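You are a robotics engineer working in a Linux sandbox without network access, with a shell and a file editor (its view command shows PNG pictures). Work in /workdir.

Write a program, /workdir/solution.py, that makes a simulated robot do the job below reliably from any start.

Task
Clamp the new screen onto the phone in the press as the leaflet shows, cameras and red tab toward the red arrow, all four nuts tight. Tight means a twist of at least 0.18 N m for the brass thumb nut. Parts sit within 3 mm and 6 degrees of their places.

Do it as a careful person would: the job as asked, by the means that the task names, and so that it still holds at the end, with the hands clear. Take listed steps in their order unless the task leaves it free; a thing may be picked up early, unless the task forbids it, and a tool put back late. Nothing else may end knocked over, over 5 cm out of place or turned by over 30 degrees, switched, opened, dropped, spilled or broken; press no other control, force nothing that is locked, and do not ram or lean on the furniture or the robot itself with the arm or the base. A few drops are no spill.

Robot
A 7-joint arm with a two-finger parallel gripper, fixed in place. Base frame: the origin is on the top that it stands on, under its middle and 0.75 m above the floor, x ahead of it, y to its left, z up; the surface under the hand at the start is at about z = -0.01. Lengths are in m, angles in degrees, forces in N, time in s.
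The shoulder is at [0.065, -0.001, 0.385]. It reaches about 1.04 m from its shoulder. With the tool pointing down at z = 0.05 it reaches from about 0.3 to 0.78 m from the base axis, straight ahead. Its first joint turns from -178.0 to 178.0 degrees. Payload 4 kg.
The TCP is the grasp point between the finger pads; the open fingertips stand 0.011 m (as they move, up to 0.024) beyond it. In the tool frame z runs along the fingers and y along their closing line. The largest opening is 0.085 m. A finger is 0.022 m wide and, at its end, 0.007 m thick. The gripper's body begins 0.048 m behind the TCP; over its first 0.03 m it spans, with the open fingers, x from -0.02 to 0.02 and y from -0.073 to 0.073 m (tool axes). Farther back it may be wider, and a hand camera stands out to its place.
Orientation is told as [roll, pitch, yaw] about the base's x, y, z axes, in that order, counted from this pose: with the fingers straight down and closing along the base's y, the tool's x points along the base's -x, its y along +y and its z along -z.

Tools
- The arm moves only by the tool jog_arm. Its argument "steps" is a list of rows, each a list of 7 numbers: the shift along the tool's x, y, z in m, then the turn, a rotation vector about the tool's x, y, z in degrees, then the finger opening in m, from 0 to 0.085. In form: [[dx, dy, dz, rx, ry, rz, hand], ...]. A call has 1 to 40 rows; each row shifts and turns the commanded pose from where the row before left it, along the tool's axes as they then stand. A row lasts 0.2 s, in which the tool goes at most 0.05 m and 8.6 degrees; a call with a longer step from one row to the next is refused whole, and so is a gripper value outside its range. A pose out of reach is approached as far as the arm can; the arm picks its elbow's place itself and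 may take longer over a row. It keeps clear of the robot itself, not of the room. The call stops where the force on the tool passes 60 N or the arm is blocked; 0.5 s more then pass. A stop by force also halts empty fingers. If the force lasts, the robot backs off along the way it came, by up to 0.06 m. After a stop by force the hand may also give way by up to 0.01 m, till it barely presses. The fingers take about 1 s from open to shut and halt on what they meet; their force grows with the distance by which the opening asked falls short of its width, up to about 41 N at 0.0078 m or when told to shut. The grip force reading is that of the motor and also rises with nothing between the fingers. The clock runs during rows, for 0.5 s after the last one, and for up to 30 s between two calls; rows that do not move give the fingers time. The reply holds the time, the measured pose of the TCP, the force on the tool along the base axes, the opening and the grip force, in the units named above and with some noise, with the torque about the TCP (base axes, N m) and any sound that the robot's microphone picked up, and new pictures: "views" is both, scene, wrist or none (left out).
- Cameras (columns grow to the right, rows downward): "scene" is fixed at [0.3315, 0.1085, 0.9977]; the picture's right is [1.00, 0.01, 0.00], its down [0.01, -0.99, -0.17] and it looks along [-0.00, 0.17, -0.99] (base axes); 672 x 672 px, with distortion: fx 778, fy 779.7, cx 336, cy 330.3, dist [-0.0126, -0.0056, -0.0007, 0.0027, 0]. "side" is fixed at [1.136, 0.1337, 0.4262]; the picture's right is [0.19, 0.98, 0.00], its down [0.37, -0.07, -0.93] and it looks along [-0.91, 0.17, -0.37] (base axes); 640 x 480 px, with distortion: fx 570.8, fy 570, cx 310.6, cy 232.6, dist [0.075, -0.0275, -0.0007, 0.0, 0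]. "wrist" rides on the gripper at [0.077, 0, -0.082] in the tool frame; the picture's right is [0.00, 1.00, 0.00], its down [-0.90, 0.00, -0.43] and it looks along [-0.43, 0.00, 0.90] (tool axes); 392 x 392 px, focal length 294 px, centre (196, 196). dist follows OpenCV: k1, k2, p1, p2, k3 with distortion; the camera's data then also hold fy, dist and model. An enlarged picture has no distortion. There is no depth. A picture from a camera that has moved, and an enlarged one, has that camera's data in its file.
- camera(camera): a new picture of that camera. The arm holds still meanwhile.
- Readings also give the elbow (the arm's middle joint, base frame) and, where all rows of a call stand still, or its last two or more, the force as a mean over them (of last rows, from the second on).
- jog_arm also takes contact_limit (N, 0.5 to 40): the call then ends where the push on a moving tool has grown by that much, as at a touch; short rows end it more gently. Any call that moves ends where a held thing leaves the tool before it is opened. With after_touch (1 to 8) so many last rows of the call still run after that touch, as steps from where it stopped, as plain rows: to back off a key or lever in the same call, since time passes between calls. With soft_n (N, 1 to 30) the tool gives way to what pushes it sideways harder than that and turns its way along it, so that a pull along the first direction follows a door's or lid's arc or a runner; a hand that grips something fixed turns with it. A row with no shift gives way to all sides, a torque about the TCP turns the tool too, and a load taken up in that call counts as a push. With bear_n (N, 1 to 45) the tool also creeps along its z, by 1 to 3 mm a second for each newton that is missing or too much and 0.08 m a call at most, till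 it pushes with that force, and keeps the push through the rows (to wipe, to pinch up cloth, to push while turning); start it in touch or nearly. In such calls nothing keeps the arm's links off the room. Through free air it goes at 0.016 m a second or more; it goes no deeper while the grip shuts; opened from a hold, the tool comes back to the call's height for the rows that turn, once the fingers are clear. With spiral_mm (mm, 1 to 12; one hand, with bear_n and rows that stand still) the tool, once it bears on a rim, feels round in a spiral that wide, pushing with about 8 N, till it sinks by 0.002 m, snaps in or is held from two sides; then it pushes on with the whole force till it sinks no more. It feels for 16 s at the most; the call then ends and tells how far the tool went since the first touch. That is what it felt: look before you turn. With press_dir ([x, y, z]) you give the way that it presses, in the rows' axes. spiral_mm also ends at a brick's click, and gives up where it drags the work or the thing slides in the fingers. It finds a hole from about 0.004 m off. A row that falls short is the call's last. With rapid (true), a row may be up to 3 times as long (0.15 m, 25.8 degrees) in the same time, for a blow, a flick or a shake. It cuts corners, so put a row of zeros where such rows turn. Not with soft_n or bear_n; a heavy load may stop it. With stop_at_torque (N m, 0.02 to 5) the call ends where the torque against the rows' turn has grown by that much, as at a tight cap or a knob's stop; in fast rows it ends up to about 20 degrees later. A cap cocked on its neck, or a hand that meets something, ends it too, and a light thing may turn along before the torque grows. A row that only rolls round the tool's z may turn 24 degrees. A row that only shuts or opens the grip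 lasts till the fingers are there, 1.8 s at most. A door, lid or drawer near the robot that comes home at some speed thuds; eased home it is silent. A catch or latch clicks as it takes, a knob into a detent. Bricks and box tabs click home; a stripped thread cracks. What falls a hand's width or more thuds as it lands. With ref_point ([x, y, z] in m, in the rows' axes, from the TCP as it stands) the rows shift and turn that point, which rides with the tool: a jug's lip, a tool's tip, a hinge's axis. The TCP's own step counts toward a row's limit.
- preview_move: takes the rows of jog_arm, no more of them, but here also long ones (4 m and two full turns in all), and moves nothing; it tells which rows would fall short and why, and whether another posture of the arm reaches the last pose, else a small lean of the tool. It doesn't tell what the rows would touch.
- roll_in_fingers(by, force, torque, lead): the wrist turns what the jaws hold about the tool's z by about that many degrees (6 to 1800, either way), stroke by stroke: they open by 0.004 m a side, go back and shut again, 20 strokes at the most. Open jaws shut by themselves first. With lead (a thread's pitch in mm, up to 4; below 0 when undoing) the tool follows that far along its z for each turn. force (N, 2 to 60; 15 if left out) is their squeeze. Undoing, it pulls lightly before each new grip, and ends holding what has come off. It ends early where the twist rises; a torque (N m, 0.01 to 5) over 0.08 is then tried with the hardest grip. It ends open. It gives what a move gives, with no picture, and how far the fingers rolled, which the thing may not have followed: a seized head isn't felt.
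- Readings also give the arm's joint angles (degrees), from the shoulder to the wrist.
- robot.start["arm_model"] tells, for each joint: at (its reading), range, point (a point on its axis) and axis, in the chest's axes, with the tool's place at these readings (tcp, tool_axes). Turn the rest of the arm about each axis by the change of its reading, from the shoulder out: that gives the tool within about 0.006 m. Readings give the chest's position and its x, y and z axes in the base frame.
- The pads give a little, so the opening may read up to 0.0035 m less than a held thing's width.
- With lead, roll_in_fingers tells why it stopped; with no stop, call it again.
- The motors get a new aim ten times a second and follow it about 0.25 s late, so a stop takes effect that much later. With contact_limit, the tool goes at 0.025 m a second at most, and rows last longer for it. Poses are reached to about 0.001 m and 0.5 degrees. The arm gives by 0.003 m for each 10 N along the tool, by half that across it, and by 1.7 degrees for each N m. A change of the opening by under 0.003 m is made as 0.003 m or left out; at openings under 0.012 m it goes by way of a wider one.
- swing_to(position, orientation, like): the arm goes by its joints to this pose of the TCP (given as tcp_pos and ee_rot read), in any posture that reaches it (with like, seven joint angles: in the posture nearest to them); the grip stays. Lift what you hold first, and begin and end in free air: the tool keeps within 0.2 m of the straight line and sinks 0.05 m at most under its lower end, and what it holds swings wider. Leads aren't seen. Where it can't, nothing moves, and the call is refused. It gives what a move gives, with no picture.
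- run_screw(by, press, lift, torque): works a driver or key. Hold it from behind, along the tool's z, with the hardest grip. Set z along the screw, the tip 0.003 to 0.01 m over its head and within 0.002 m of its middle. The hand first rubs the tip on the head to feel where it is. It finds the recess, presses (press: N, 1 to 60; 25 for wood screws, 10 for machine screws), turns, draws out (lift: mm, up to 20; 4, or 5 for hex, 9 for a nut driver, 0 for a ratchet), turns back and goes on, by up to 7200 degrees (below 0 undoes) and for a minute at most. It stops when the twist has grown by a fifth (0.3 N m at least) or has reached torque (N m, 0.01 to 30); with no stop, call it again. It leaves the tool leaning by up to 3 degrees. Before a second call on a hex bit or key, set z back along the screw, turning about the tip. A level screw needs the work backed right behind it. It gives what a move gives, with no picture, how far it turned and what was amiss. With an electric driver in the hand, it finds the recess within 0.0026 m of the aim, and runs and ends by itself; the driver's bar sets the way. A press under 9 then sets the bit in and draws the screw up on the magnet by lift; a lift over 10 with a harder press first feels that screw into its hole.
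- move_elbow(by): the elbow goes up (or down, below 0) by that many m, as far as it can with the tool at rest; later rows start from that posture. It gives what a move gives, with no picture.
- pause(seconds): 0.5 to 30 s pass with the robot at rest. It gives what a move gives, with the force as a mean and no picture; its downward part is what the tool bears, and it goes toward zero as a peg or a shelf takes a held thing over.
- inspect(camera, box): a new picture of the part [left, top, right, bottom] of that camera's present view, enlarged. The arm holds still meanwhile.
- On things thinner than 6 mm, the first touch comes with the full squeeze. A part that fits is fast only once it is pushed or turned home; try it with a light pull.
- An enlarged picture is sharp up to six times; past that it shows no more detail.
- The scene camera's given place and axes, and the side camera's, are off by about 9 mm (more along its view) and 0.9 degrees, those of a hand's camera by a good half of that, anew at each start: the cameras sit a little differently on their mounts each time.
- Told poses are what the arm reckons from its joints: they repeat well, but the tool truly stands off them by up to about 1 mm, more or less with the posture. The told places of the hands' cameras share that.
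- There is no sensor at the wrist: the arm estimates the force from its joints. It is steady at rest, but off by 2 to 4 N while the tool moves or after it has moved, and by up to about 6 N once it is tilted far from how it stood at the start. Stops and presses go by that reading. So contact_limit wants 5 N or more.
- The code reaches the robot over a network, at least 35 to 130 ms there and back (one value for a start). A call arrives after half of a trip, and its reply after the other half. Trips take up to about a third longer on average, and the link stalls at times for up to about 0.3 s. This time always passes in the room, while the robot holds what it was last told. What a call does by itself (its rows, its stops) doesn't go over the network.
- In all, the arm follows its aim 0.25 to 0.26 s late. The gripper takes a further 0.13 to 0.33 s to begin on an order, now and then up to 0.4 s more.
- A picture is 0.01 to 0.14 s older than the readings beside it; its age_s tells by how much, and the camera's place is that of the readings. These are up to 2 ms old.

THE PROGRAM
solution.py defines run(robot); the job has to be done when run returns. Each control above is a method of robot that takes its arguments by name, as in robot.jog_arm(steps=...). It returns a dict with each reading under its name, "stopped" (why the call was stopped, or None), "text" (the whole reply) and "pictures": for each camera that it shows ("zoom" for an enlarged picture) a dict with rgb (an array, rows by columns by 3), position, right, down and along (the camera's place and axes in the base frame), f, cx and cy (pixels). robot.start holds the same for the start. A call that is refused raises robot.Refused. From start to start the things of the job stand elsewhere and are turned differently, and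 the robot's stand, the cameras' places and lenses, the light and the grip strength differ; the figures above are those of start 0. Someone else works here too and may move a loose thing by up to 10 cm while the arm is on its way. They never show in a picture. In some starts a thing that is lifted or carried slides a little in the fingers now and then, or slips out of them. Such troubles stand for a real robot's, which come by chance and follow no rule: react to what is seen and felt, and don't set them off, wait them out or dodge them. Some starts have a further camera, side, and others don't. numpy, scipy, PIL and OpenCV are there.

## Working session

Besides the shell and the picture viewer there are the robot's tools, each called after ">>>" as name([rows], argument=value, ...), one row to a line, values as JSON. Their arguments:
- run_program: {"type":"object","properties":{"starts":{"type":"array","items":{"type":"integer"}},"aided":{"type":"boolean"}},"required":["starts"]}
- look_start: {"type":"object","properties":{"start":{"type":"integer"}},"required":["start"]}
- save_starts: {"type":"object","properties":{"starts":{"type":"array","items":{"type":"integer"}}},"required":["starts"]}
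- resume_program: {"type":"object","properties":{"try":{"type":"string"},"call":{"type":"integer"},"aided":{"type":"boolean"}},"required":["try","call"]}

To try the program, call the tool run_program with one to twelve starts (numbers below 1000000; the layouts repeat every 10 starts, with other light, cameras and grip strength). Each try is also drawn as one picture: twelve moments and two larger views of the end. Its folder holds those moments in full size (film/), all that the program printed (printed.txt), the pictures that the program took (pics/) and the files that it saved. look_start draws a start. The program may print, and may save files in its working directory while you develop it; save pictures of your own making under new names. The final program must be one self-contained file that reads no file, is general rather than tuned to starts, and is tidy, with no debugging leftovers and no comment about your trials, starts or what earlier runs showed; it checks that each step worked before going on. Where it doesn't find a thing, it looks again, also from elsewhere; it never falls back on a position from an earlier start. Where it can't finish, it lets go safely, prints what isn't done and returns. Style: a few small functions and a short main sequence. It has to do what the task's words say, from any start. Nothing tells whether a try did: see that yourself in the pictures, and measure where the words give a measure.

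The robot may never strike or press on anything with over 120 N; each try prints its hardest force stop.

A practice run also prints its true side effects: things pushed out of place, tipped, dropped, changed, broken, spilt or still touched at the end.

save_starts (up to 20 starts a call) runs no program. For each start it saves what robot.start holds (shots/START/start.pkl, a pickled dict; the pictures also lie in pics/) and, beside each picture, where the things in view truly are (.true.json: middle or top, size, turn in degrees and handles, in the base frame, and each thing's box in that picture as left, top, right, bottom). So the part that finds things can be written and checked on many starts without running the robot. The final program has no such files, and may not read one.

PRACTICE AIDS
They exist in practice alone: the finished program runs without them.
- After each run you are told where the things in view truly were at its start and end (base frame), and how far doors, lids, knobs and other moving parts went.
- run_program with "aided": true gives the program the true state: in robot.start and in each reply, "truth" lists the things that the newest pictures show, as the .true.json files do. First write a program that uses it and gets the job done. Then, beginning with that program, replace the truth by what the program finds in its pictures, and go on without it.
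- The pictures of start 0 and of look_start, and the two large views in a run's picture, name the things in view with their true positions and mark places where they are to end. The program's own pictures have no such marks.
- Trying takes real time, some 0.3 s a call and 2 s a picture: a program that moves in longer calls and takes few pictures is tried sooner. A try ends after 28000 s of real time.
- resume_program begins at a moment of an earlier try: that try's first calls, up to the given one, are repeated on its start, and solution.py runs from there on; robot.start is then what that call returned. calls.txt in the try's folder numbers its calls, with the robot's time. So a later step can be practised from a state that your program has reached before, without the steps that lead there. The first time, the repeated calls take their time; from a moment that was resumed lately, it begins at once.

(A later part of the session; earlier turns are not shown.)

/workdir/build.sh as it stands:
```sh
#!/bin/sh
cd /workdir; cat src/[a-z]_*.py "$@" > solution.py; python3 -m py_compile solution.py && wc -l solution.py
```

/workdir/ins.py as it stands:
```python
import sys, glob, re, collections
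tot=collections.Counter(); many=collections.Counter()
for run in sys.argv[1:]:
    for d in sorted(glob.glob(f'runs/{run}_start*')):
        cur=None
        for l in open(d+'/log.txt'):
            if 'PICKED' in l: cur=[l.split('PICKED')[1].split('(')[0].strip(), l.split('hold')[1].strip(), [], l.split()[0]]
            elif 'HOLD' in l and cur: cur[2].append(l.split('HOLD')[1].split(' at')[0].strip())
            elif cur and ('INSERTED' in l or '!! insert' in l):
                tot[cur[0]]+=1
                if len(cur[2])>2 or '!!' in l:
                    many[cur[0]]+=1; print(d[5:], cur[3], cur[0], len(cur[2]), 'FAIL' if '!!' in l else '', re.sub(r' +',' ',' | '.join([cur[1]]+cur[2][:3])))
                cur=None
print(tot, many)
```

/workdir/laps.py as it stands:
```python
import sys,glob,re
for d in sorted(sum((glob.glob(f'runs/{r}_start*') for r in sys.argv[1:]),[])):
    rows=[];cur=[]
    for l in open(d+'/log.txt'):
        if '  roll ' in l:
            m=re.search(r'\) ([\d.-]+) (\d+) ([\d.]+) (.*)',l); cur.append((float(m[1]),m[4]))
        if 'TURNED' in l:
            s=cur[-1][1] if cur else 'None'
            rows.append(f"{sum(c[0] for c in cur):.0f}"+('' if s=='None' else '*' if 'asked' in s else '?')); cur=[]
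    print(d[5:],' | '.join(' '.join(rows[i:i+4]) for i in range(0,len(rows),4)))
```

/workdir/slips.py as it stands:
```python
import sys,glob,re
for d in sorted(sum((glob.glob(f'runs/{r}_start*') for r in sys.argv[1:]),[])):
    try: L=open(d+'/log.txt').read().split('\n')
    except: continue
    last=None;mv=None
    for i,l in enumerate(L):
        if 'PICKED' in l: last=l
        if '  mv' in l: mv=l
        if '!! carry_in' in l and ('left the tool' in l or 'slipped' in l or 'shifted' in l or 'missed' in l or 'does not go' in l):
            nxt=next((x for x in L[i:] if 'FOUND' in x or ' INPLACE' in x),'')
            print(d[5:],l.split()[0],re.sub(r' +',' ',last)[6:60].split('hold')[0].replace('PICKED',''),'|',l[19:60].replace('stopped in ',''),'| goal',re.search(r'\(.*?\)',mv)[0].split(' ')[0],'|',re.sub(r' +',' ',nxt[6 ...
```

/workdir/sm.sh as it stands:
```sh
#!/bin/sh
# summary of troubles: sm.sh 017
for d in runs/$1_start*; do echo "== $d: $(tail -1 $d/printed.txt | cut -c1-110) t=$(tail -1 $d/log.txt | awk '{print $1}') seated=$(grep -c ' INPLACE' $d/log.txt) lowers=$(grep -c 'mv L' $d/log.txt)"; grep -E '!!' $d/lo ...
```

>>> run_program(starts=[111,58,73,150,152,154,155,156,157,159])

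```text
start 111: the program ran to its end; ended at 1630 s after 428 calls; force stops 0; side effects: none; picture: runs/087_start111/film.png
truly, at the start (base frame, m): black rubber cushion middle [0.317, -0.09, 0.013], turned -39.0 degrees; screenless phone middle [0.259, -0.161, 0.014], turned -39.0 degrees; new screen middle [0.203, -0.229, 0.012], turned -39.0 degrees; orange silicone pad middle [0.48, -0.536, 0.013], turned -40.0 degrees; pressure plate middle [0.537, -0.469, 0.015], turned -40.0 degrees; red clamp bar middle [0.588, -0.408, 0.015], turned -40.0 degrees; red clamp bar middle [0.623, -0.366, 0.015], turned -40.0 degrees; brass thumb nut middle [0.33, -0.383, 0.008], turned 164.0 degrees; brass thumb nut middle [0.262, -0.35, 0.008], turned 159.0 degrees; brass thumb nut middle [0.462, -0.157, 0.008], turned 95.0 degrees; brass thumb nut middle [0.544, -0.242, 0.008], turned 113.0 degrees; grey phone mat middle [0.26, -0.16, 0.005], turned -39.0 degrees; screen press leaflet middle [0.607, -0.099, 0.133], turned -41.0 degrees; grey press parts mat middle [0.547, -0.457, 0.005], turned -40.0 degrees
truly, at the end (base frame, m): black rubber cushion middle [0.42, -0.279, 0.018], turned -45.0 degrees; screenless phone middle [0.421, -0.28, 0.024], turned -45.0 degrees; new screen middle [0.421, -0.28, 0.029], turned -45.0 degrees; orange silicone pad middle [0.42, -0.279, 0.033], turned -45.0 degrees; pressure plate middle [0.421, -0.279, 0.041], turned -45.0 degrees; red clamp bar middle [0.448, -0.306, 0.051], turned 45.0 degrees; red clamp bar middle [0.393, -0.253, 0.051], turned -135.0 degrees; brass thumb nut middle [0.36, -0.286, 0.064], turned -5.0 degrees; brass thumb nut middle [0.414, -0.34, 0.064], turned 158.0 degrees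; brass thumb nut middle [0.428, -0.219, 0.064], turned -134.0 degrees; brass thumb nut middle [0.481, -0.272, 0.064], turned 14.0 degrees; screen press leaflet middle [0.607, -0.099, 0.133], turned -41.0 degrees; grey press parts mat middle [0.547, -0.457, 0.005], turned -40.0 degrees; grey phone mat middle [0.26, -0.16, 0.005], turned -39.0 degrees; return label middle [0.766, -0.506, 0.053], turned -45.0 degrees; wall charger middle [0.699, -0.569, 0.011], turned -45.0 degrees
truly, parts that move: teal mailer left inner wall turns from 90 (shut) to 0 (open) degrees: 0 at the start, 0 to 0 on the way, 0 at the end
The screen is clamped and all four nuts are tight.

start 58: the program ran to its end; ended at 1579 s after 413 calls; force stops 0; side effects: none; picture: runs/087_start58/film.png
truly, at the start (base frame, m): black rubber cushion middle [0.277, -0.107, 0.013], turned -48.0 degrees; screenless phone middle [0.209, -0.169, 0.014], turned -48.0 degrees; new screen middle [0.144, -0.228, 0.012], turned -48.0 degrees; orange silicone pad middle [0.465, -0.519, 0.013], turned -41.0 degrees; pressure plate middle [0.523, -0.453, 0.015], turned -41.0 degrees; red clamp bar middle [0.576, -0.393, 0.015], turned -41.0 degrees; red clamp bar middle [0.611, -0.352, 0.015], turned -41.0 degrees; brass thumb nut middle [0.281, -0.308, 0.008], turned -128.0 degrees; brass thumb nut middle [0.423, -0.121, 0.008], turned 112.0 degrees; brass thumb nut middle [0.485, -0.202, 0.008], turned 64.0 degrees; brass thumb nut middle [0.34, -0.383, 0.008], turned -3.0 degrees; screen press leaflet middle [0.578, -0.062, 0.133], turned -46.0 degrees; grey press parts mat middle [0.533, -0.441, 0.005], turned -41.0 degrees
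truly, at the end (base frame, m): black rubber cushion middle [0.42, -0.279, 0.018], turned -45.0 degrees; screenless phone middle [0.421, -0.28, 0.024], turned -45.0 degrees; new screen middle [0.421, -0.279, 0.028], turned -45.0 degrees; orange silicone pad middle [0.421, -0.279, 0.033], turned -45.0 degrees; pressure plate middle [0.42, -0.279, 0.041], turned -45.0 degrees; red clamp bar middle [0.447, -0.307, 0.051], turned -135.0 degrees; red clamp bar middle [0.393, -0.252, 0.051], turned 45.0 degrees; brass thumb nut middle [0.36, -0.286, 0.064], turned 48.0 degrees; brass thumb nut middle [0.414, -0.34, 0.064], turned -63.0 degrees; brass thumb nut middle [0.482, -0.272, 0.064], turned -56.0 degrees; brass thumb nut middle [0.428, -0.219, 0.064], turned -140.0 degrees; grey press parts mat middle [0.533, -0.441, 0.005], turned -41.0 degrees; screen press leaflet middle [0.578, -0.062, 0.133], turned -46.0 degrees; grey phone mat middle [0.211, -0.167, 0.005], turned -48.0 degrees; return label middle [0.767, -0.506, 0.053], turned -45.0 degrees; wall charger middle [0.699, -0.569, 0.011], turned -45.0 degrees
truly, parts that move: curing button slides from 0 (shut) to 2 (open) mm: -0 at the start, -0 to -0 on the way, -0 at the end; teal mailer left inner wall turns from 90 (shut) to 0 (open) degrees: 0 at the start, 0 to 0 on the way, 0 at the end
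The screen is clamped and all four nuts are tight.

start 73: the program ran to its end; ended at 1598 s after 450 calls; force stops 0; side effects: none; picture: runs/087_start73/film.png
truly, at the start (base frame, m): black rubber cushion middle [0.301, -0.111, 0.013], turned -40.0 degrees; screenless phone middle [0.242, -0.181, 0.014], turned -40.0 degrees; new screen middle [0.185, -0.248, 0.012], turned -40.0 degrees; orange silicone pad middle [0.473, -0.494, 0.013], turned -48.0 degrees; pressure plate middle [0.538, -0.434, 0.015], turned -48.0 degrees; red clamp bar middle [0.597, -0.38, 0.015], turned -48.0 degrees; red clamp bar middle [0.637, -0.344, 0.015], turned -48.0 degrees; brass thumb nut middle [0.286, -0.311, 0.008], turned 119.0 degrees; brass thumb nut middle [0.534, -0.219, 0.008], turned -75.0 degrees; brass thumb nut middle [0.354, -0.374, 0.008], turned 108.0 degrees; brass thumb nut middle [0.267, -0.382, 0.008], turned -99.0 degrees; grey phone mat middle [0.243, -0.179, 0.005], turned -40.0 degrees; grey press parts mat middle [0.549, -0.424, 0.005], turned -48.0 degrees
truly, at the end (base frame, m): black rubber cushion middle [0.421, -0.279, 0.018], turned -45.0 degrees; screenless phone middle [0.421, -0.279, 0.024], turned -45.0 degrees; new screen middle [0.421, -0.279, 0.028], turned -45.0 degrees; orange silicone pad middle [0.42, -0.279, 0.033], turned -45.0 degrees; pressure plate middle [0.421, -0.28, 0.041], turned -45.0 degrees; red clamp bar middle [0.449, -0.306, 0.051], turned 45.0 degrees; red clamp bar middle [0.394, -0.252, 0.051], turned 45.0 degrees; brass thumb nut middle [0.428, -0.219, 0.064], turned -40.0 degrees; brass thumb nut middle [0.414, -0.34, 0.064], turned 100.0 degrees; brass thumb nut middle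 [0.481, -0.272, 0.064], turned 14.0 degrees; brass thumb nut middle [0.36, -0.286, 0.064], turned 68.0 degrees; grey press parts mat middle [0.549, -0.424, 0.005], turned -48.0 degrees; screen press leaflet middle [0.578, -0.066, 0.133], turned -43.0 degrees; grey phone mat middle [0.243, -0.179, 0.005], turned -40.0 degrees; return label middle [0.766, -0.506, 0.053], turned -45.0 degrees; wall charger middle [0.699, -0.569, 0.011], turned -45.0 degrees
The screen is clamped and all four nuts are tight.

start 150: the program ran to its end; ended at 1440 s after 429 calls; force stops 0; side effects: none; picture: runs/087_start150/film.png
truly, at the start (base frame, m): black rubber cushion middle [0.134, 0.414, 0.003], turned -1.0 degrees; screenless phone middle [0.132, 0.322, 0.004], turned -1.0 degrees; new screen middle [0.13, 0.234, 0.002], turned -1.0 degrees; orange silicone pad middle [0.58, 0.198, 0.003], turned 9.0 degrees; pressure plate middle [0.566, 0.285, 0.005], turned 9.0 degrees; red clamp bar middle [0.553, 0.364, 0.005], turned 9.0 degrees; red clamp bar middle [0.545, 0.418, 0.005], turned 9.0 degrees; brass thumb nut middle [0.263, 0.461, -0.002], turned 42.0 degrees; brass thumb nut middle [0.419, 0.463, -0.002], turned -123.0 degrees; brass thumb nut middle [0.359, 0.181, -0.002], turned -174.0 degrees; brass thumb nut middle [0.318, 0.24, -0.002], turned -26.0 degrees; grey phone mat middle [0.132, 0.324, -0.005], turned -1.0 degrees; screen press leaflet middle [0.327, 0.619, 0.123], turned 2.0 degrees; screen box middle [-0.18, 0.425, 0.015], turned -4.0 degrees
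truly, at the end (base frame, m): black rubber cushion middle [0.344, 0.35, 0.008], turned 0.0 degrees; screenless phone middle [0.345, 0.35, 0.013], turned 0.0 degrees; new screen middle [0.345, 0.35, 0.018], turned 0.0 degrees; orange silicone pad middle [0.344, 0.35, 0.023], turned 0.0 degrees; pressure plate middle [0.345, 0.35, 0.031], turned 0.0 degrees; red clamp bar middle [0.382, 0.35, 0.041], turned 90.0 degrees; red clamp bar middle [0.307, 0.35, 0.041], turned 91.0 degrees; brass thumb nut middle [0.383, 0.302, 0.054], turned -137.0 degrees; brass thumb nut middle [0.383, 0.398, 0.054], turned -132.0 degrees; brass thumb nut middle [0.307, 0.302, 0.054], turned -4.0 degrees; brass thumb nut middle [0.307, 0.398, 0.054], turned -177.0 degrees; screen press leaflet middle [0.327, 0.619, 0.123], turned 2.0 degrees; grey press parts mat middle [0.563, 0.301, -0.005], turned 9.0 degrees; grey phone mat middle [0.132, 0.324, -0.005], turned -1.0 degrees; return label middle [0.75, 0.434, 0.043], turned 0.0 degrees; wall charger middle [0.747, 0.342, 0.001], turned 0.0 degrees
truly, parts that move: teal mailer left inner wall turns from 90 (shut) to 0 (open) degrees: 0 at the start, 0 to 0 on the way, 0 at the end
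The screen is clamped and all four nuts are tight.

start 152: the program ran to its end; ended at 1391 s after 426 calls; force stops 0; side effects: none; picture: runs/087_start152/film.png
truly, at the start (base frame, m): black rubber cushion middle [0.158, 0.39, 0.003], turned 1.0 degrees; screenless phone middle [0.16, 0.298, 0.004], turned 1.0 degrees; new screen middle [0.161, 0.21, 0.002], turned 1.0 degrees; orange silicone pad middle [0.582, 0.208, 0.003], turned 9.0 degrees; pressure plate middle [0.568, 0.295, 0.005], turned 9.0 degrees; red clamp bar middle [0.556, 0.374, 0.005], turned 9.0 degrees; red clamp bar middle [0.548, 0.427, 0.005], turned 9.0 degrees; brass thumb nut middle [0.172, 0.506, -0.002], turned 42.0 degrees; brass thumb nut middle [0.304, 0.225, -0.002], turned -69.0 degrees; brass thumb nut middle [0.436, 0.253, -0.002], turned 76.0 degrees; brass thumb nut middle [0.356, 0.205, -0.002], turned -60.0 degrees; screen press leaflet middle [0.433, 0.589, 0.123], turned 0.0 degrees; grey phone mat middle [0.159, 0.3, -0.005], turned 1.0 degrees; grey press parts mat middle [0.566, 0.311, -0.005], turned 9.0 degrees
truly, at the end (base frame, m): black rubber cushion middle [0.345, 0.35, 0.008], turned 0.0 degrees; screenless phone middle [0.345, 0.35, 0.014], turned 0.0 degrees; new screen middle [0.345, 0.35, 0.018], turned 0.0 degrees; orange silicone pad middle [0.345, 0.35, 0.023], turned 0.0 degrees; pressure plate middle [0.345, 0.35, 0.031], turned 0.0 degrees; red clamp bar middle [0.382, 0.351, 0.041], turned 90.0 degrees; red clamp bar middle [0.308, 0.351, 0.041], turned 90.0 degrees; brass thumb nut middle [0.307, 0.302, 0.054], turned -69.0 degrees; brass thumb nut middle [0.307, 0.398, 0.054], turned -124.0 degrees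; brass thumb nut middle [0.383, 0.302, 0.054], turned -89.0 degrees; brass thumb nut middle [0.383, 0.398, 0.054], turned -154.0 degrees; screen press leaflet middle [0.433, 0.589, 0.123], turned 0.0 degrees; grey phone mat middle [0.159, 0.3, -0.005], turned 1.0 degrees; grey press parts mat middle [0.566, 0.311, -0.005], turned 9.0 degrees; return label middle [0.75, 0.434, 0.043], turned 0.0 degrees; wall charger middle [0.747, 0.342, 0.001], turned 0.0 degrees
truly, parts that move: teal mailer left inner wall turns from 90 (shut) to 0 (open) degrees: 0 at the start, 0 to 0 on the way, 0 at the end
The screen is clamped and all four nuts are tight.

start 154: the program ran to its end; ended at 1404 s after 394 calls; force stops 0; side effects: none; picture: runs/087_start154/film.png
truly, at the start (base frame, m): black rubber cushion middle [0.158, 0.389, 0.003], turned 2.0 degrees; screenless phone middle [0.161, 0.297, 0.004], turned 2.0 degrees; new screen middle [0.165, 0.209, 0.002], turned 2.0 degrees; orange silicone pad middle [0.536, 0.217, 0.003], turned -17.0 degrees; pressure plate middle [0.562, 0.301, 0.005], turned -17.0 degrees; red clamp bar middle [0.585, 0.377, 0.005], turned -17.0 degrees; red clamp bar middle [0.601, 0.429, 0.005], turned -17.0 degrees; brass thumb nut middle [0.391, 0.193, -0.002], turned 78.0 degrees; brass thumb nut middle [0.383, 0.474, -0.002], turned -124.0 degrees; brass thumb nut middle [0.222, 0.475, -0.002], turned -60.0 degrees; brass thumb nut middle [0.285, 0.174, -0.002], turned -36.0 degrees; grey press parts mat middle [0.566, 0.316, -0.005], turned -17.0 degrees; grey phone mat middle [0.161, 0.299, -0.005], turned 2.0 degrees; sleeved phone middle [0.748, 0.228, -0.001], turned 90.0 degrees
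truly, at the end (base frame, m): black rubber cushion middle [0.345, 0.35, 0.008], turned 0.0 degrees; screenless phone middle [0.345, 0.35, 0.014], turned 0.0 degrees; new screen middle [0.345, 0.35, 0.018], turned 0.0 degrees; orange silicone pad middle [0.345, 0.35, 0.023], turned 0.0 degrees; pressure plate middle [0.345, 0.35, 0.031], turned 0.0 degrees; red clamp bar middle [0.383, 0.351, 0.041], turned 91.0 degrees; red clamp bar middle [0.306, 0.35, 0.041], turned 90.0 degrees; brass thumb nut middle [0.383, 0.302, 0.054], turned -125.0 degrees; brass thumb nut middle [0.383, 0.398, 0.054], turned -129.0 degrees; brass thumb nut middle [0.307, 0.398, 0.054], turned -125.0 degrees; brass thumb nut middle [0.307, 0.302, 0.054], turned 131.0 degrees; screen press leaflet middle [0.386, 0.62, 0.123], turned -2.0 degrees; grey phone mat middle [0.161, 0.299, -0.005], turned 2.0 degrees; grey press parts mat middle [0.566, 0.316, -0.005], turned -17.0 degrees; return label middle [0.75, 0.434, 0.043], turned 0.0 degrees; wall charger middle [0.747, 0.342, 0.001], turned 0.0 degrees
The screen is clamped and all four nuts are tight.

start 155: the program ran to its end; ended at 1396 s after 400 calls; force stops 0; side effects: none; picture: runs/087_start155/film.png
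truly, at the start (base frame, m): black rubber cushion middle [0.307, -0.118, 0.013], turned -43.0 degrees; screenless phone middle [0.244, -0.185, 0.014], turned -43.0 degrees; new screen middle [0.183, -0.249, 0.012], turned -43.0 degrees; orange silicone pad middle [0.479, -0.504, 0.013], turned -38.0 degrees; pressure plate middle [0.532, -0.434, 0.015], turned -38.0 degrees; red clamp bar middle [0.581, -0.371, 0.015], turned -38.0 degrees; red clamp bar middle [0.614, -0.328, 0.015], turned -38.0 degrees; brass thumb nut middle [0.414, -0.107, 0.008], turned -4.0 degrees; brass thumb nut middle [0.313, -0.364, 0.008], turned -16.0 degrees; brass thumb nut middle [0.364, -0.423, 0.008], turned -12.0 degrees; brass thumb nut middle [0.234, -0.363, 0.008], turned 137.0 degrees; grey phone mat middle [0.245, -0.183, 0.005], turned -43.0 degrees; grey press parts mat middle [0.542, -0.422, 0.005], turned -38.0 degrees
truly, at the end (base frame, m): black rubber cushion middle [0.42, -0.279, 0.018], turned -45.0 degrees; screenless phone middle [0.421, -0.279, 0.024], turned -45.0 degrees; new screen middle [0.421, -0.28, 0.028], turned -45.0 degrees; orange silicone pad middle [0.421, -0.279, 0.033], turned -45.0 degrees; pressure plate middle [0.421, -0.28, 0.041], turned -45.0 degrees; red clamp bar middle [0.447, -0.307, 0.051], turned 45.0 degrees; red clamp bar middle [0.393, -0.252, 0.051], turned 45.0 degrees; brass thumb nut middle [0.414, -0.34, 0.064], turned 168.0 degrees; brass thumb nut middle [0.481, -0.272, 0.064], turned -128.0 degrees; brass thumb nut middle [0.428, -0.219, 0.064], turned -165.0 degrees; brass thumb nut middle [0.36, -0.286, 0.064], turned -53.0 degrees; grey press parts mat middle [0.542, -0.422, 0.005], turned -38.0 degrees; screen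 press leaflet middle [0.623, -0.11, 0.133], turned -45.0 degrees; grey phone mat middle [0.245, -0.183, 0.005], turned -43.0 degrees; return label middle [0.766, -0.506, 0.053], turned -45.0 degrees; wall charger middle [0.699, -0.569, 0.011], turned -45.0 degrees
The screen is clamped and all four nuts are tight.

start 156: the program ran to its end; ended at 1408 s after 386 calls; force stops 0; side effects: none; picture: runs/087_start156/film.png
truly, at the start (base frame, m): black rubber cushion middle [0.12, 0.431, 0.003], turned 9.0 degrees; screenless phone middle [0.134, 0.34, 0.004], turned 9.0 degrees; new screen middle [0.147, 0.253, 0.002], turned 9.0 degrees; orange silicone pad middle [0.566, 0.229, 0.003], turned 8.0 degrees; pressure plate middle [0.554, 0.317, 0.005], turned 8.0 degrees; red clamp bar middle [0.543, 0.396, 0.005], turned 8.0 degrees; red clamp bar middle [0.535, 0.449, 0.005], turned 8.0 degrees; brass thumb nut middle [0.301, 0.151, -0.002], turned 125.0 degrees; brass thumb nut middle [0.411, 0.457, -0.002], turned -74.0 degrees; brass thumb nut middle [0.326, 0.222, -0.002], turned -63.0 degrees; brass thumb nut middle [0.419, 0.199, -0.002], turned 46.0 degrees; screen press leaflet middle [0.332, 0.615, 0.123], turned -2.0 degrees; grey phone mat middle [0.133, 0.342, -0.005], turned 9.0 degrees
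truly, at the end (base frame, m): black rubber cushion middle [0.345, 0.35, 0.008], turned 0.0 degrees; screenless phone middle [0.345, 0.35, 0.013], turned 0.0 degrees; new screen middle [0.345, 0.35, 0.018], turned 0.0 degrees; orange silicone pad middle [0.345, 0.35, 0.023], turned 0.0 degrees; pressure plate middle [0.345, 0.35, 0.031], turned 0.0 degrees; red clamp bar middle [0.383, 0.35, 0.041], turned 90.0 degrees; red clamp bar middle [0.308, 0.351, 0.041], turned 90.0 degrees; brass thumb nut middle [0.383, 0.302, 0.054], turned -36.0 degrees; brass thumb nut middle [0.383, 0.398, 0.054], turned -90.0 degrees; brass thumb nut middle [0.307, 0.398, 0.054], turned 148.0 degrees; brass thumb nut middle [0.307, 0.302, 0.054], turned -151.0 degrees; screen press leaflet middle [0.332, 0.615, 0.123], turned -2.0 degrees; grey press parts mat middle [0.552, 0.332, -0.005], turned 8.0 degrees; grey phone mat middle [0.133, 0.342, -0.005], turned 9.0 degrees; return label middle [0.75, 0.434, 0.043], turned 0.0 degrees; wall charger middle [0.747, 0.342, 0.001], turned 0.0 degrees
The screen is clamped and all four nuts are tight.

start 157: the program ran to its end; ended at 1408 s after 443 calls; force stops 0; side effects: none; picture: runs/087_start157/film.png
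truly, at the start (base frame, m): black rubber cushion middle [0.151, 0.435, 0.003], turned -19.0 degrees; screenless phone middle [0.122, 0.348, 0.004], turned -19.0 degrees; new screen middle [0.094, 0.264, 0.002], turned -19.0 degrees; orange silicone pad middle [0.533, 0.204, 0.003], turned -5.0 degrees; pressure plate middle [0.541, 0.292, 0.005], turned -5.0 degrees; red clamp bar middle [0.548, 0.372, 0.005], turned -5.0 degrees; red clamp bar middle [0.553, 0.425, 0.005], turned -5.0 degrees; brass thumb nut middle [0.406, 0.22, -0.002], turned -87.0 degrees; brass thumb nut middle [0.288, 0.234, -0.002], turned 153.0 degrees; brass thumb nut middle [0.412, 0.151, -0.002], turned -64.0 degrees; brass thumb nut middle [0.349, 0.148, -0.002], turned 5.0 degrees; screen press leaflet middle [0.347, 0.619, 0.123], turned -1.0 degrees; grey phone mat middle [0.122, 0.35, -0.005], turned -19.0 degrees; grey press parts mat middle [0.542, 0.308, -0.005], turned -5.0 degrees
truly, at the end (base frame, m): black rubber cushion middle [0.345, 0.35, 0.008], turned 0.0 degrees; screenless phone middle [0.345, 0.35, 0.014], turned 0.0 degrees; new screen middle [0.345, 0.35, 0.018], turned 0.0 degrees; orange silicone pad middle [0.345, 0.35, 0.023], turned 0.0 degrees; pressure plate middle [0.345, 0.35, 0.031], turned 0.0 degrees; red clamp bar middle [0.383, 0.349, 0.041], turned 90.0 degrees; red clamp bar middle [0.306, 0.35, 0.041], turned 90.0 degrees; brass thumb nut middle [0.307, 0.302, 0.054], turned 86.0 degrees; brass thumb nut middle [0.307, 0.398, 0.054], turned 89.0 degrees; brass thumb nut middle [0.383, 0.398, 0.054], turned -86.0 degrees; brass thumb nut middle [0.383, 0.302, 0.054], turned -124.0 degrees; grey press parts mat middle [0.542, 0.308, -0.005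], turned -5.0 degrees; screen press leaflet middle [0.347, 0.619, 0.123], turned -1.0 degrees; grey phone mat middle [0.122, 0.35, -0.005], turned -19.0 degrees; return label middle [0.75, 0.434, 0.043], turned 0.0 degrees; wall charger middle [0.747, 0.342, 0.001], turned 0.0 degrees
truly, parts that move: teal mailer left inner wall turns from 90 (shut) to 0 (open) degrees: 0 at the start, 0 to 0 on the way, 0 at the end
The screen is clamped and all four nuts are tight.

start 159: the program ran to its end; ended at 1387 s after 399 calls; force stops 0; side effects: none; picture: runs/087_start159/film.png
truly, at the start (base frame, m): black rubber cushion middle [0.319, -0.068, 0.013], turned -32.0 degrees; screenless phone middle [0.27, -0.146, 0.014], turned -32.0 degrees; new screen middle [0.224, -0.221, 0.012], turned -32.0 degrees; orange silicone pad middle [0.439, -0.5, 0.013], turned -60.0 degrees; pressure plate middle [0.515, -0.457, 0.015], turned -60.0 degrees; red clamp bar middle [0.584, -0.417, 0.015], turned -60.0 degrees; red clamp bar middle [0.631, -0.39, 0.015], turned -60.0 degrees; brass thumb nut middle [0.473, -0.184, 0.008], turned 97.0 degrees; brass thumb nut middle [0.305, -0.314, 0.008], turned 154.0 degrees; brass thumb nut middle [0.354, -0.34, 0.008], turned 27.0 degrees; brass thumb nut middle [0.33, -0.411, 0.008], turned -62.0 degrees; yellow scrap dish middle [-0.125, -0.45, 0.018], turned 45.0 degrees
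truly, at the end (base frame, m): black rubber cushion middle [0.42, -0.279, 0.018], turned -45.0 degrees; screenless phone middle [0.421, -0.279, 0.024], turned -45.0 degrees; new screen middle [0.421, -0.28, 0.029], turned -45.0 degrees; orange silicone pad middle [0.421, -0.279, 0.033], turned -45.0 degrees; pressure plate middle [0.421, -0.279, 0.041], turned -45.0 degrees; red clamp bar middle [0.447, -0.306, 0.051], turned -135.0 degrees; red clamp bar middle [0.394, -0.252, 0.051], turned 45.0 degrees; brass thumb nut middle [0.36, -0.286, 0.064], turned -94.0 degrees; brass thumb nut middle [0.414, -0.34, 0.064], turned -38.0 degrees; brass thumb nut middle [0.428, -0.219, 0.064], turned -34.0 degrees; brass thumb nut middle [0.481, -0.272, 0.064], turned 175.0 degrees; screen press leaflet middle [0.642, -0.131, 0.133], turned -47.0 degrees; grey press parts mat middle [0.529, -0.449, 0.005], turned -60.0 degrees; grey phone mat middle [0.271, -0.144, 0.005], turned -32.0 degrees; return label middle [0.766, -0.506, 0.053], turned -45.0 degrees; wall charger middle [0.699, -0.569, 0.011], turned -45.0 degrees
The screen is clamped and all four nuts are tight.
```

```bash
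cd /workdir && ./sm.sh 087 10; python3 laps.py 087; python3 slips.py 087 | cut -c1-200; python3 ins.py 087 | cut -c1-170
```

```text
== runs/087_start111: The screen is clamped and all four nuts are tight. t=1629.8 seated=15 lowers=52
== runs/087_start150: The screen is clamped and all four nuts are tight. t=1439.8 seated=15 lowers=49
 123.2 !! ASIDE
 123.2 !! the new screen could not be taken by its middle
 656.9 !! the thumb nut is not where it was seen
== runs/087_start152: The screen is clamped and all four nuts are tight. t=1390.3 seated=15 lowers=49
 84.5 !! stopped in row 3: the held thing left the tool; the commanded pose is now the measured one
 273.1 !! the thumb nut is not where it was seen
== runs/087_start154: The screen is clamped and all four nuts are tight. t=1403.1 seated=15 lowers=47
== runs/087_start155: The screen is clamped and all four nuts are tight. t=1395.5 seated=15 lowers=47
== runs/087_start156: The screen is clamped and all four nuts are tight. t=1406.9 seated=15 lowers=47
== runs/087_start157: The screen is clamped and all four nuts are tight. t=1407.7 seated=15 lowers=50
 125.8 !! ASIDE
 125.8 !! the new screen could not be taken by its middle
== runs/087_start159: The screen is clamped and all four nuts are tight. t=1386.9 seated=15 lowers=48
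== runs/087_start58: The screen is clamped and all four nuts are tight. t=1579.1 seated=15 lowers=48
== runs/087_start73: The screen is clamped and all four nuts are tight. t=1597.4 seated=15 lowers=56
 287.0 !! the thumb nut is not where it was seen
087_start111 1800 1800 2160 2160 | 456* 561* 327* 45* | 49* 300 45* 283* | 300 300 300 283* | 2* 64* 228* 1*
087_start150 1800 1800 2160 2160 | 462* 542* 170* 158* | 32* 17* 28* 27* | 18* 11* 22* 22*
087_start152 1800 1800 2160 2160 | 442* 494* 157* 105* | 0* 2* 83* 28* | 0* 2* 2* 22*
087_start154 1800 1800 2160 2160 | 462* 494* 198* 136* | 108* 38* 17* 40* | 12* 55* 21* 55*
087_start155 1800 1800 2160 2160 | 457* 492* 233* 169* | 11* 2* 44* 212* | 12* 2* 45* 39*
087_start156 1800 1800 2160 2160 | 459* 493* 171* 135* | 22* 150* 47* 1* | 22* 2* 2* 2*
087_start157 1800 1800 2160 2160 | 462* 494* 183* 231* | 21* 2* 72* 55* | 60* 34* 22* 11*
087_start159 1800 1800 2160 2160 | 476* 517* 357* 211* | 41* 12* 21* 1* | 22* 2* 22* 9*
087_start58 1800 1800 2160 2160 | 532* 518* 700 185* | 271* 300 272* 11* | 300 44* 220* 300
087_start73 1800 1800 2160 2160 | 457* 484* 79* 213* | 300 11* 300 52* | 300 11* 300 212* | 2* 11* 221* 11*
087_start152 84.5  phone (159.2,297.9,7.0 y0.60 t0.10)  | row 3: the held thing left the | goal (159.4,297.9,60.6 |  FOUND phone (158.7,297.6,7.7 y1.20 t0.00)
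087_start111 54.1 black cushion 4  [-0.5 -0. 7.5] [0. 0. 0.] | [-0.8 -0.1 7.7] [-0. 0. -0.2] | [-3. 0. 7.2] [ 0. 11.3 -0. ] | [-1.1 -0.1 6.1] [ 0.1 10.8 0. ]
087_start111 234.8 clamp bar 4  [ 0.1 -0. 9.4] [0. 0. 0.] | [-0.6 -0.3 10.9] [-0. -0.4 -0.1] | [-0.6 -0.4 11.5] [-0. -1.1 -0.1] | [-0.6 -0.2 11.6] [-0. -1.2 -0.1]
087_start152 213.0 clamp bar 4  [ 0.8 -0. 9.4] [0. 0. 0.] | [ 1.7 0. 10.1] [ 0. -0.2 0. ] | [ 1.8 -0.2 10.3] [ 0. -0.4 0. ] | [ 2.1 -0.3 10.1] [ 0. -0.3 0. ]
087_start157 84.7 phone 4  [ 0.3 -0. 6.5] [0. 0. 0.] | [-0.3 0. 7. ] [ 0. 0.1 -0.1] | [-0.1 -0. 7.3] [ 0. 0.1 -0.1] | [0.1 0. 7.5] [ 0. 0.2 -0.1]
087_start159 83.2 phone 4  [-0.3 -0. 6.5] [0. 0. 0.] | [0.2 0.2 7.1] [-0. -0.3 0. ] | [-0.1 -0. 6.1] [-0. 5.9 0.1] | [-0.1 0.1 5.7] [-0. 6. 0.1]
087_start58 201.8 clamp bar 4  [ 0.5 -0. 9.4] [0. 0. 0.] | [ 0.6 0.6 10.5] [ 0. -0.7 0.1] | [ 0.5 0.3 10.7] [ 0. -1.1 0.1] | [ 0.9 0.5 10. ] [ 0. -0.7 0.1]
087_start73 55.0 black cushion 6  [-0.3 -0. 7.5] [0. 0. 0.] | [-0.5 1. 8.1] [-0. 0. 0.1] | [-0.5 0.9 7.6] [-0. 1.7 0.1] | [-0.6 1.2 7.6] [-0. 1.6 0.2]
087_start73 211.7 clamp bar 8  [-0.6 -0. 9.4] [ 0. -0. 180.] | [-1.2 -0.6 10. ] [ -1.1 -0. 180. ] | [-1. -0.1 9.7] [ 1.6 0. -179.9] | [-0.4 0. 9.6] [ 1.5 0. -179.8]
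Counter({'thumb nut': 40, 'clamp bar': 20, 'black cushion': 10, 'phone': 10, 'new screen': 10, 'orange pad': 10, 'pressure plate': 10}) Counter({'clamp bar': 4, 'black cu
```

```bash
cd /workdir && ./build.sh && awk 'length>120' solution.py; grep -n -i -E 'open\(|pickle|truth|debug|\.json|trial|_log' solution.py; md5sum solution.py; ls runs | grep -E 'start(22[0-9]|23[0-9])$'
```

```text
1290 solution.py
fa8667294595ce88fe7c6051c54364c2  solution.py
```

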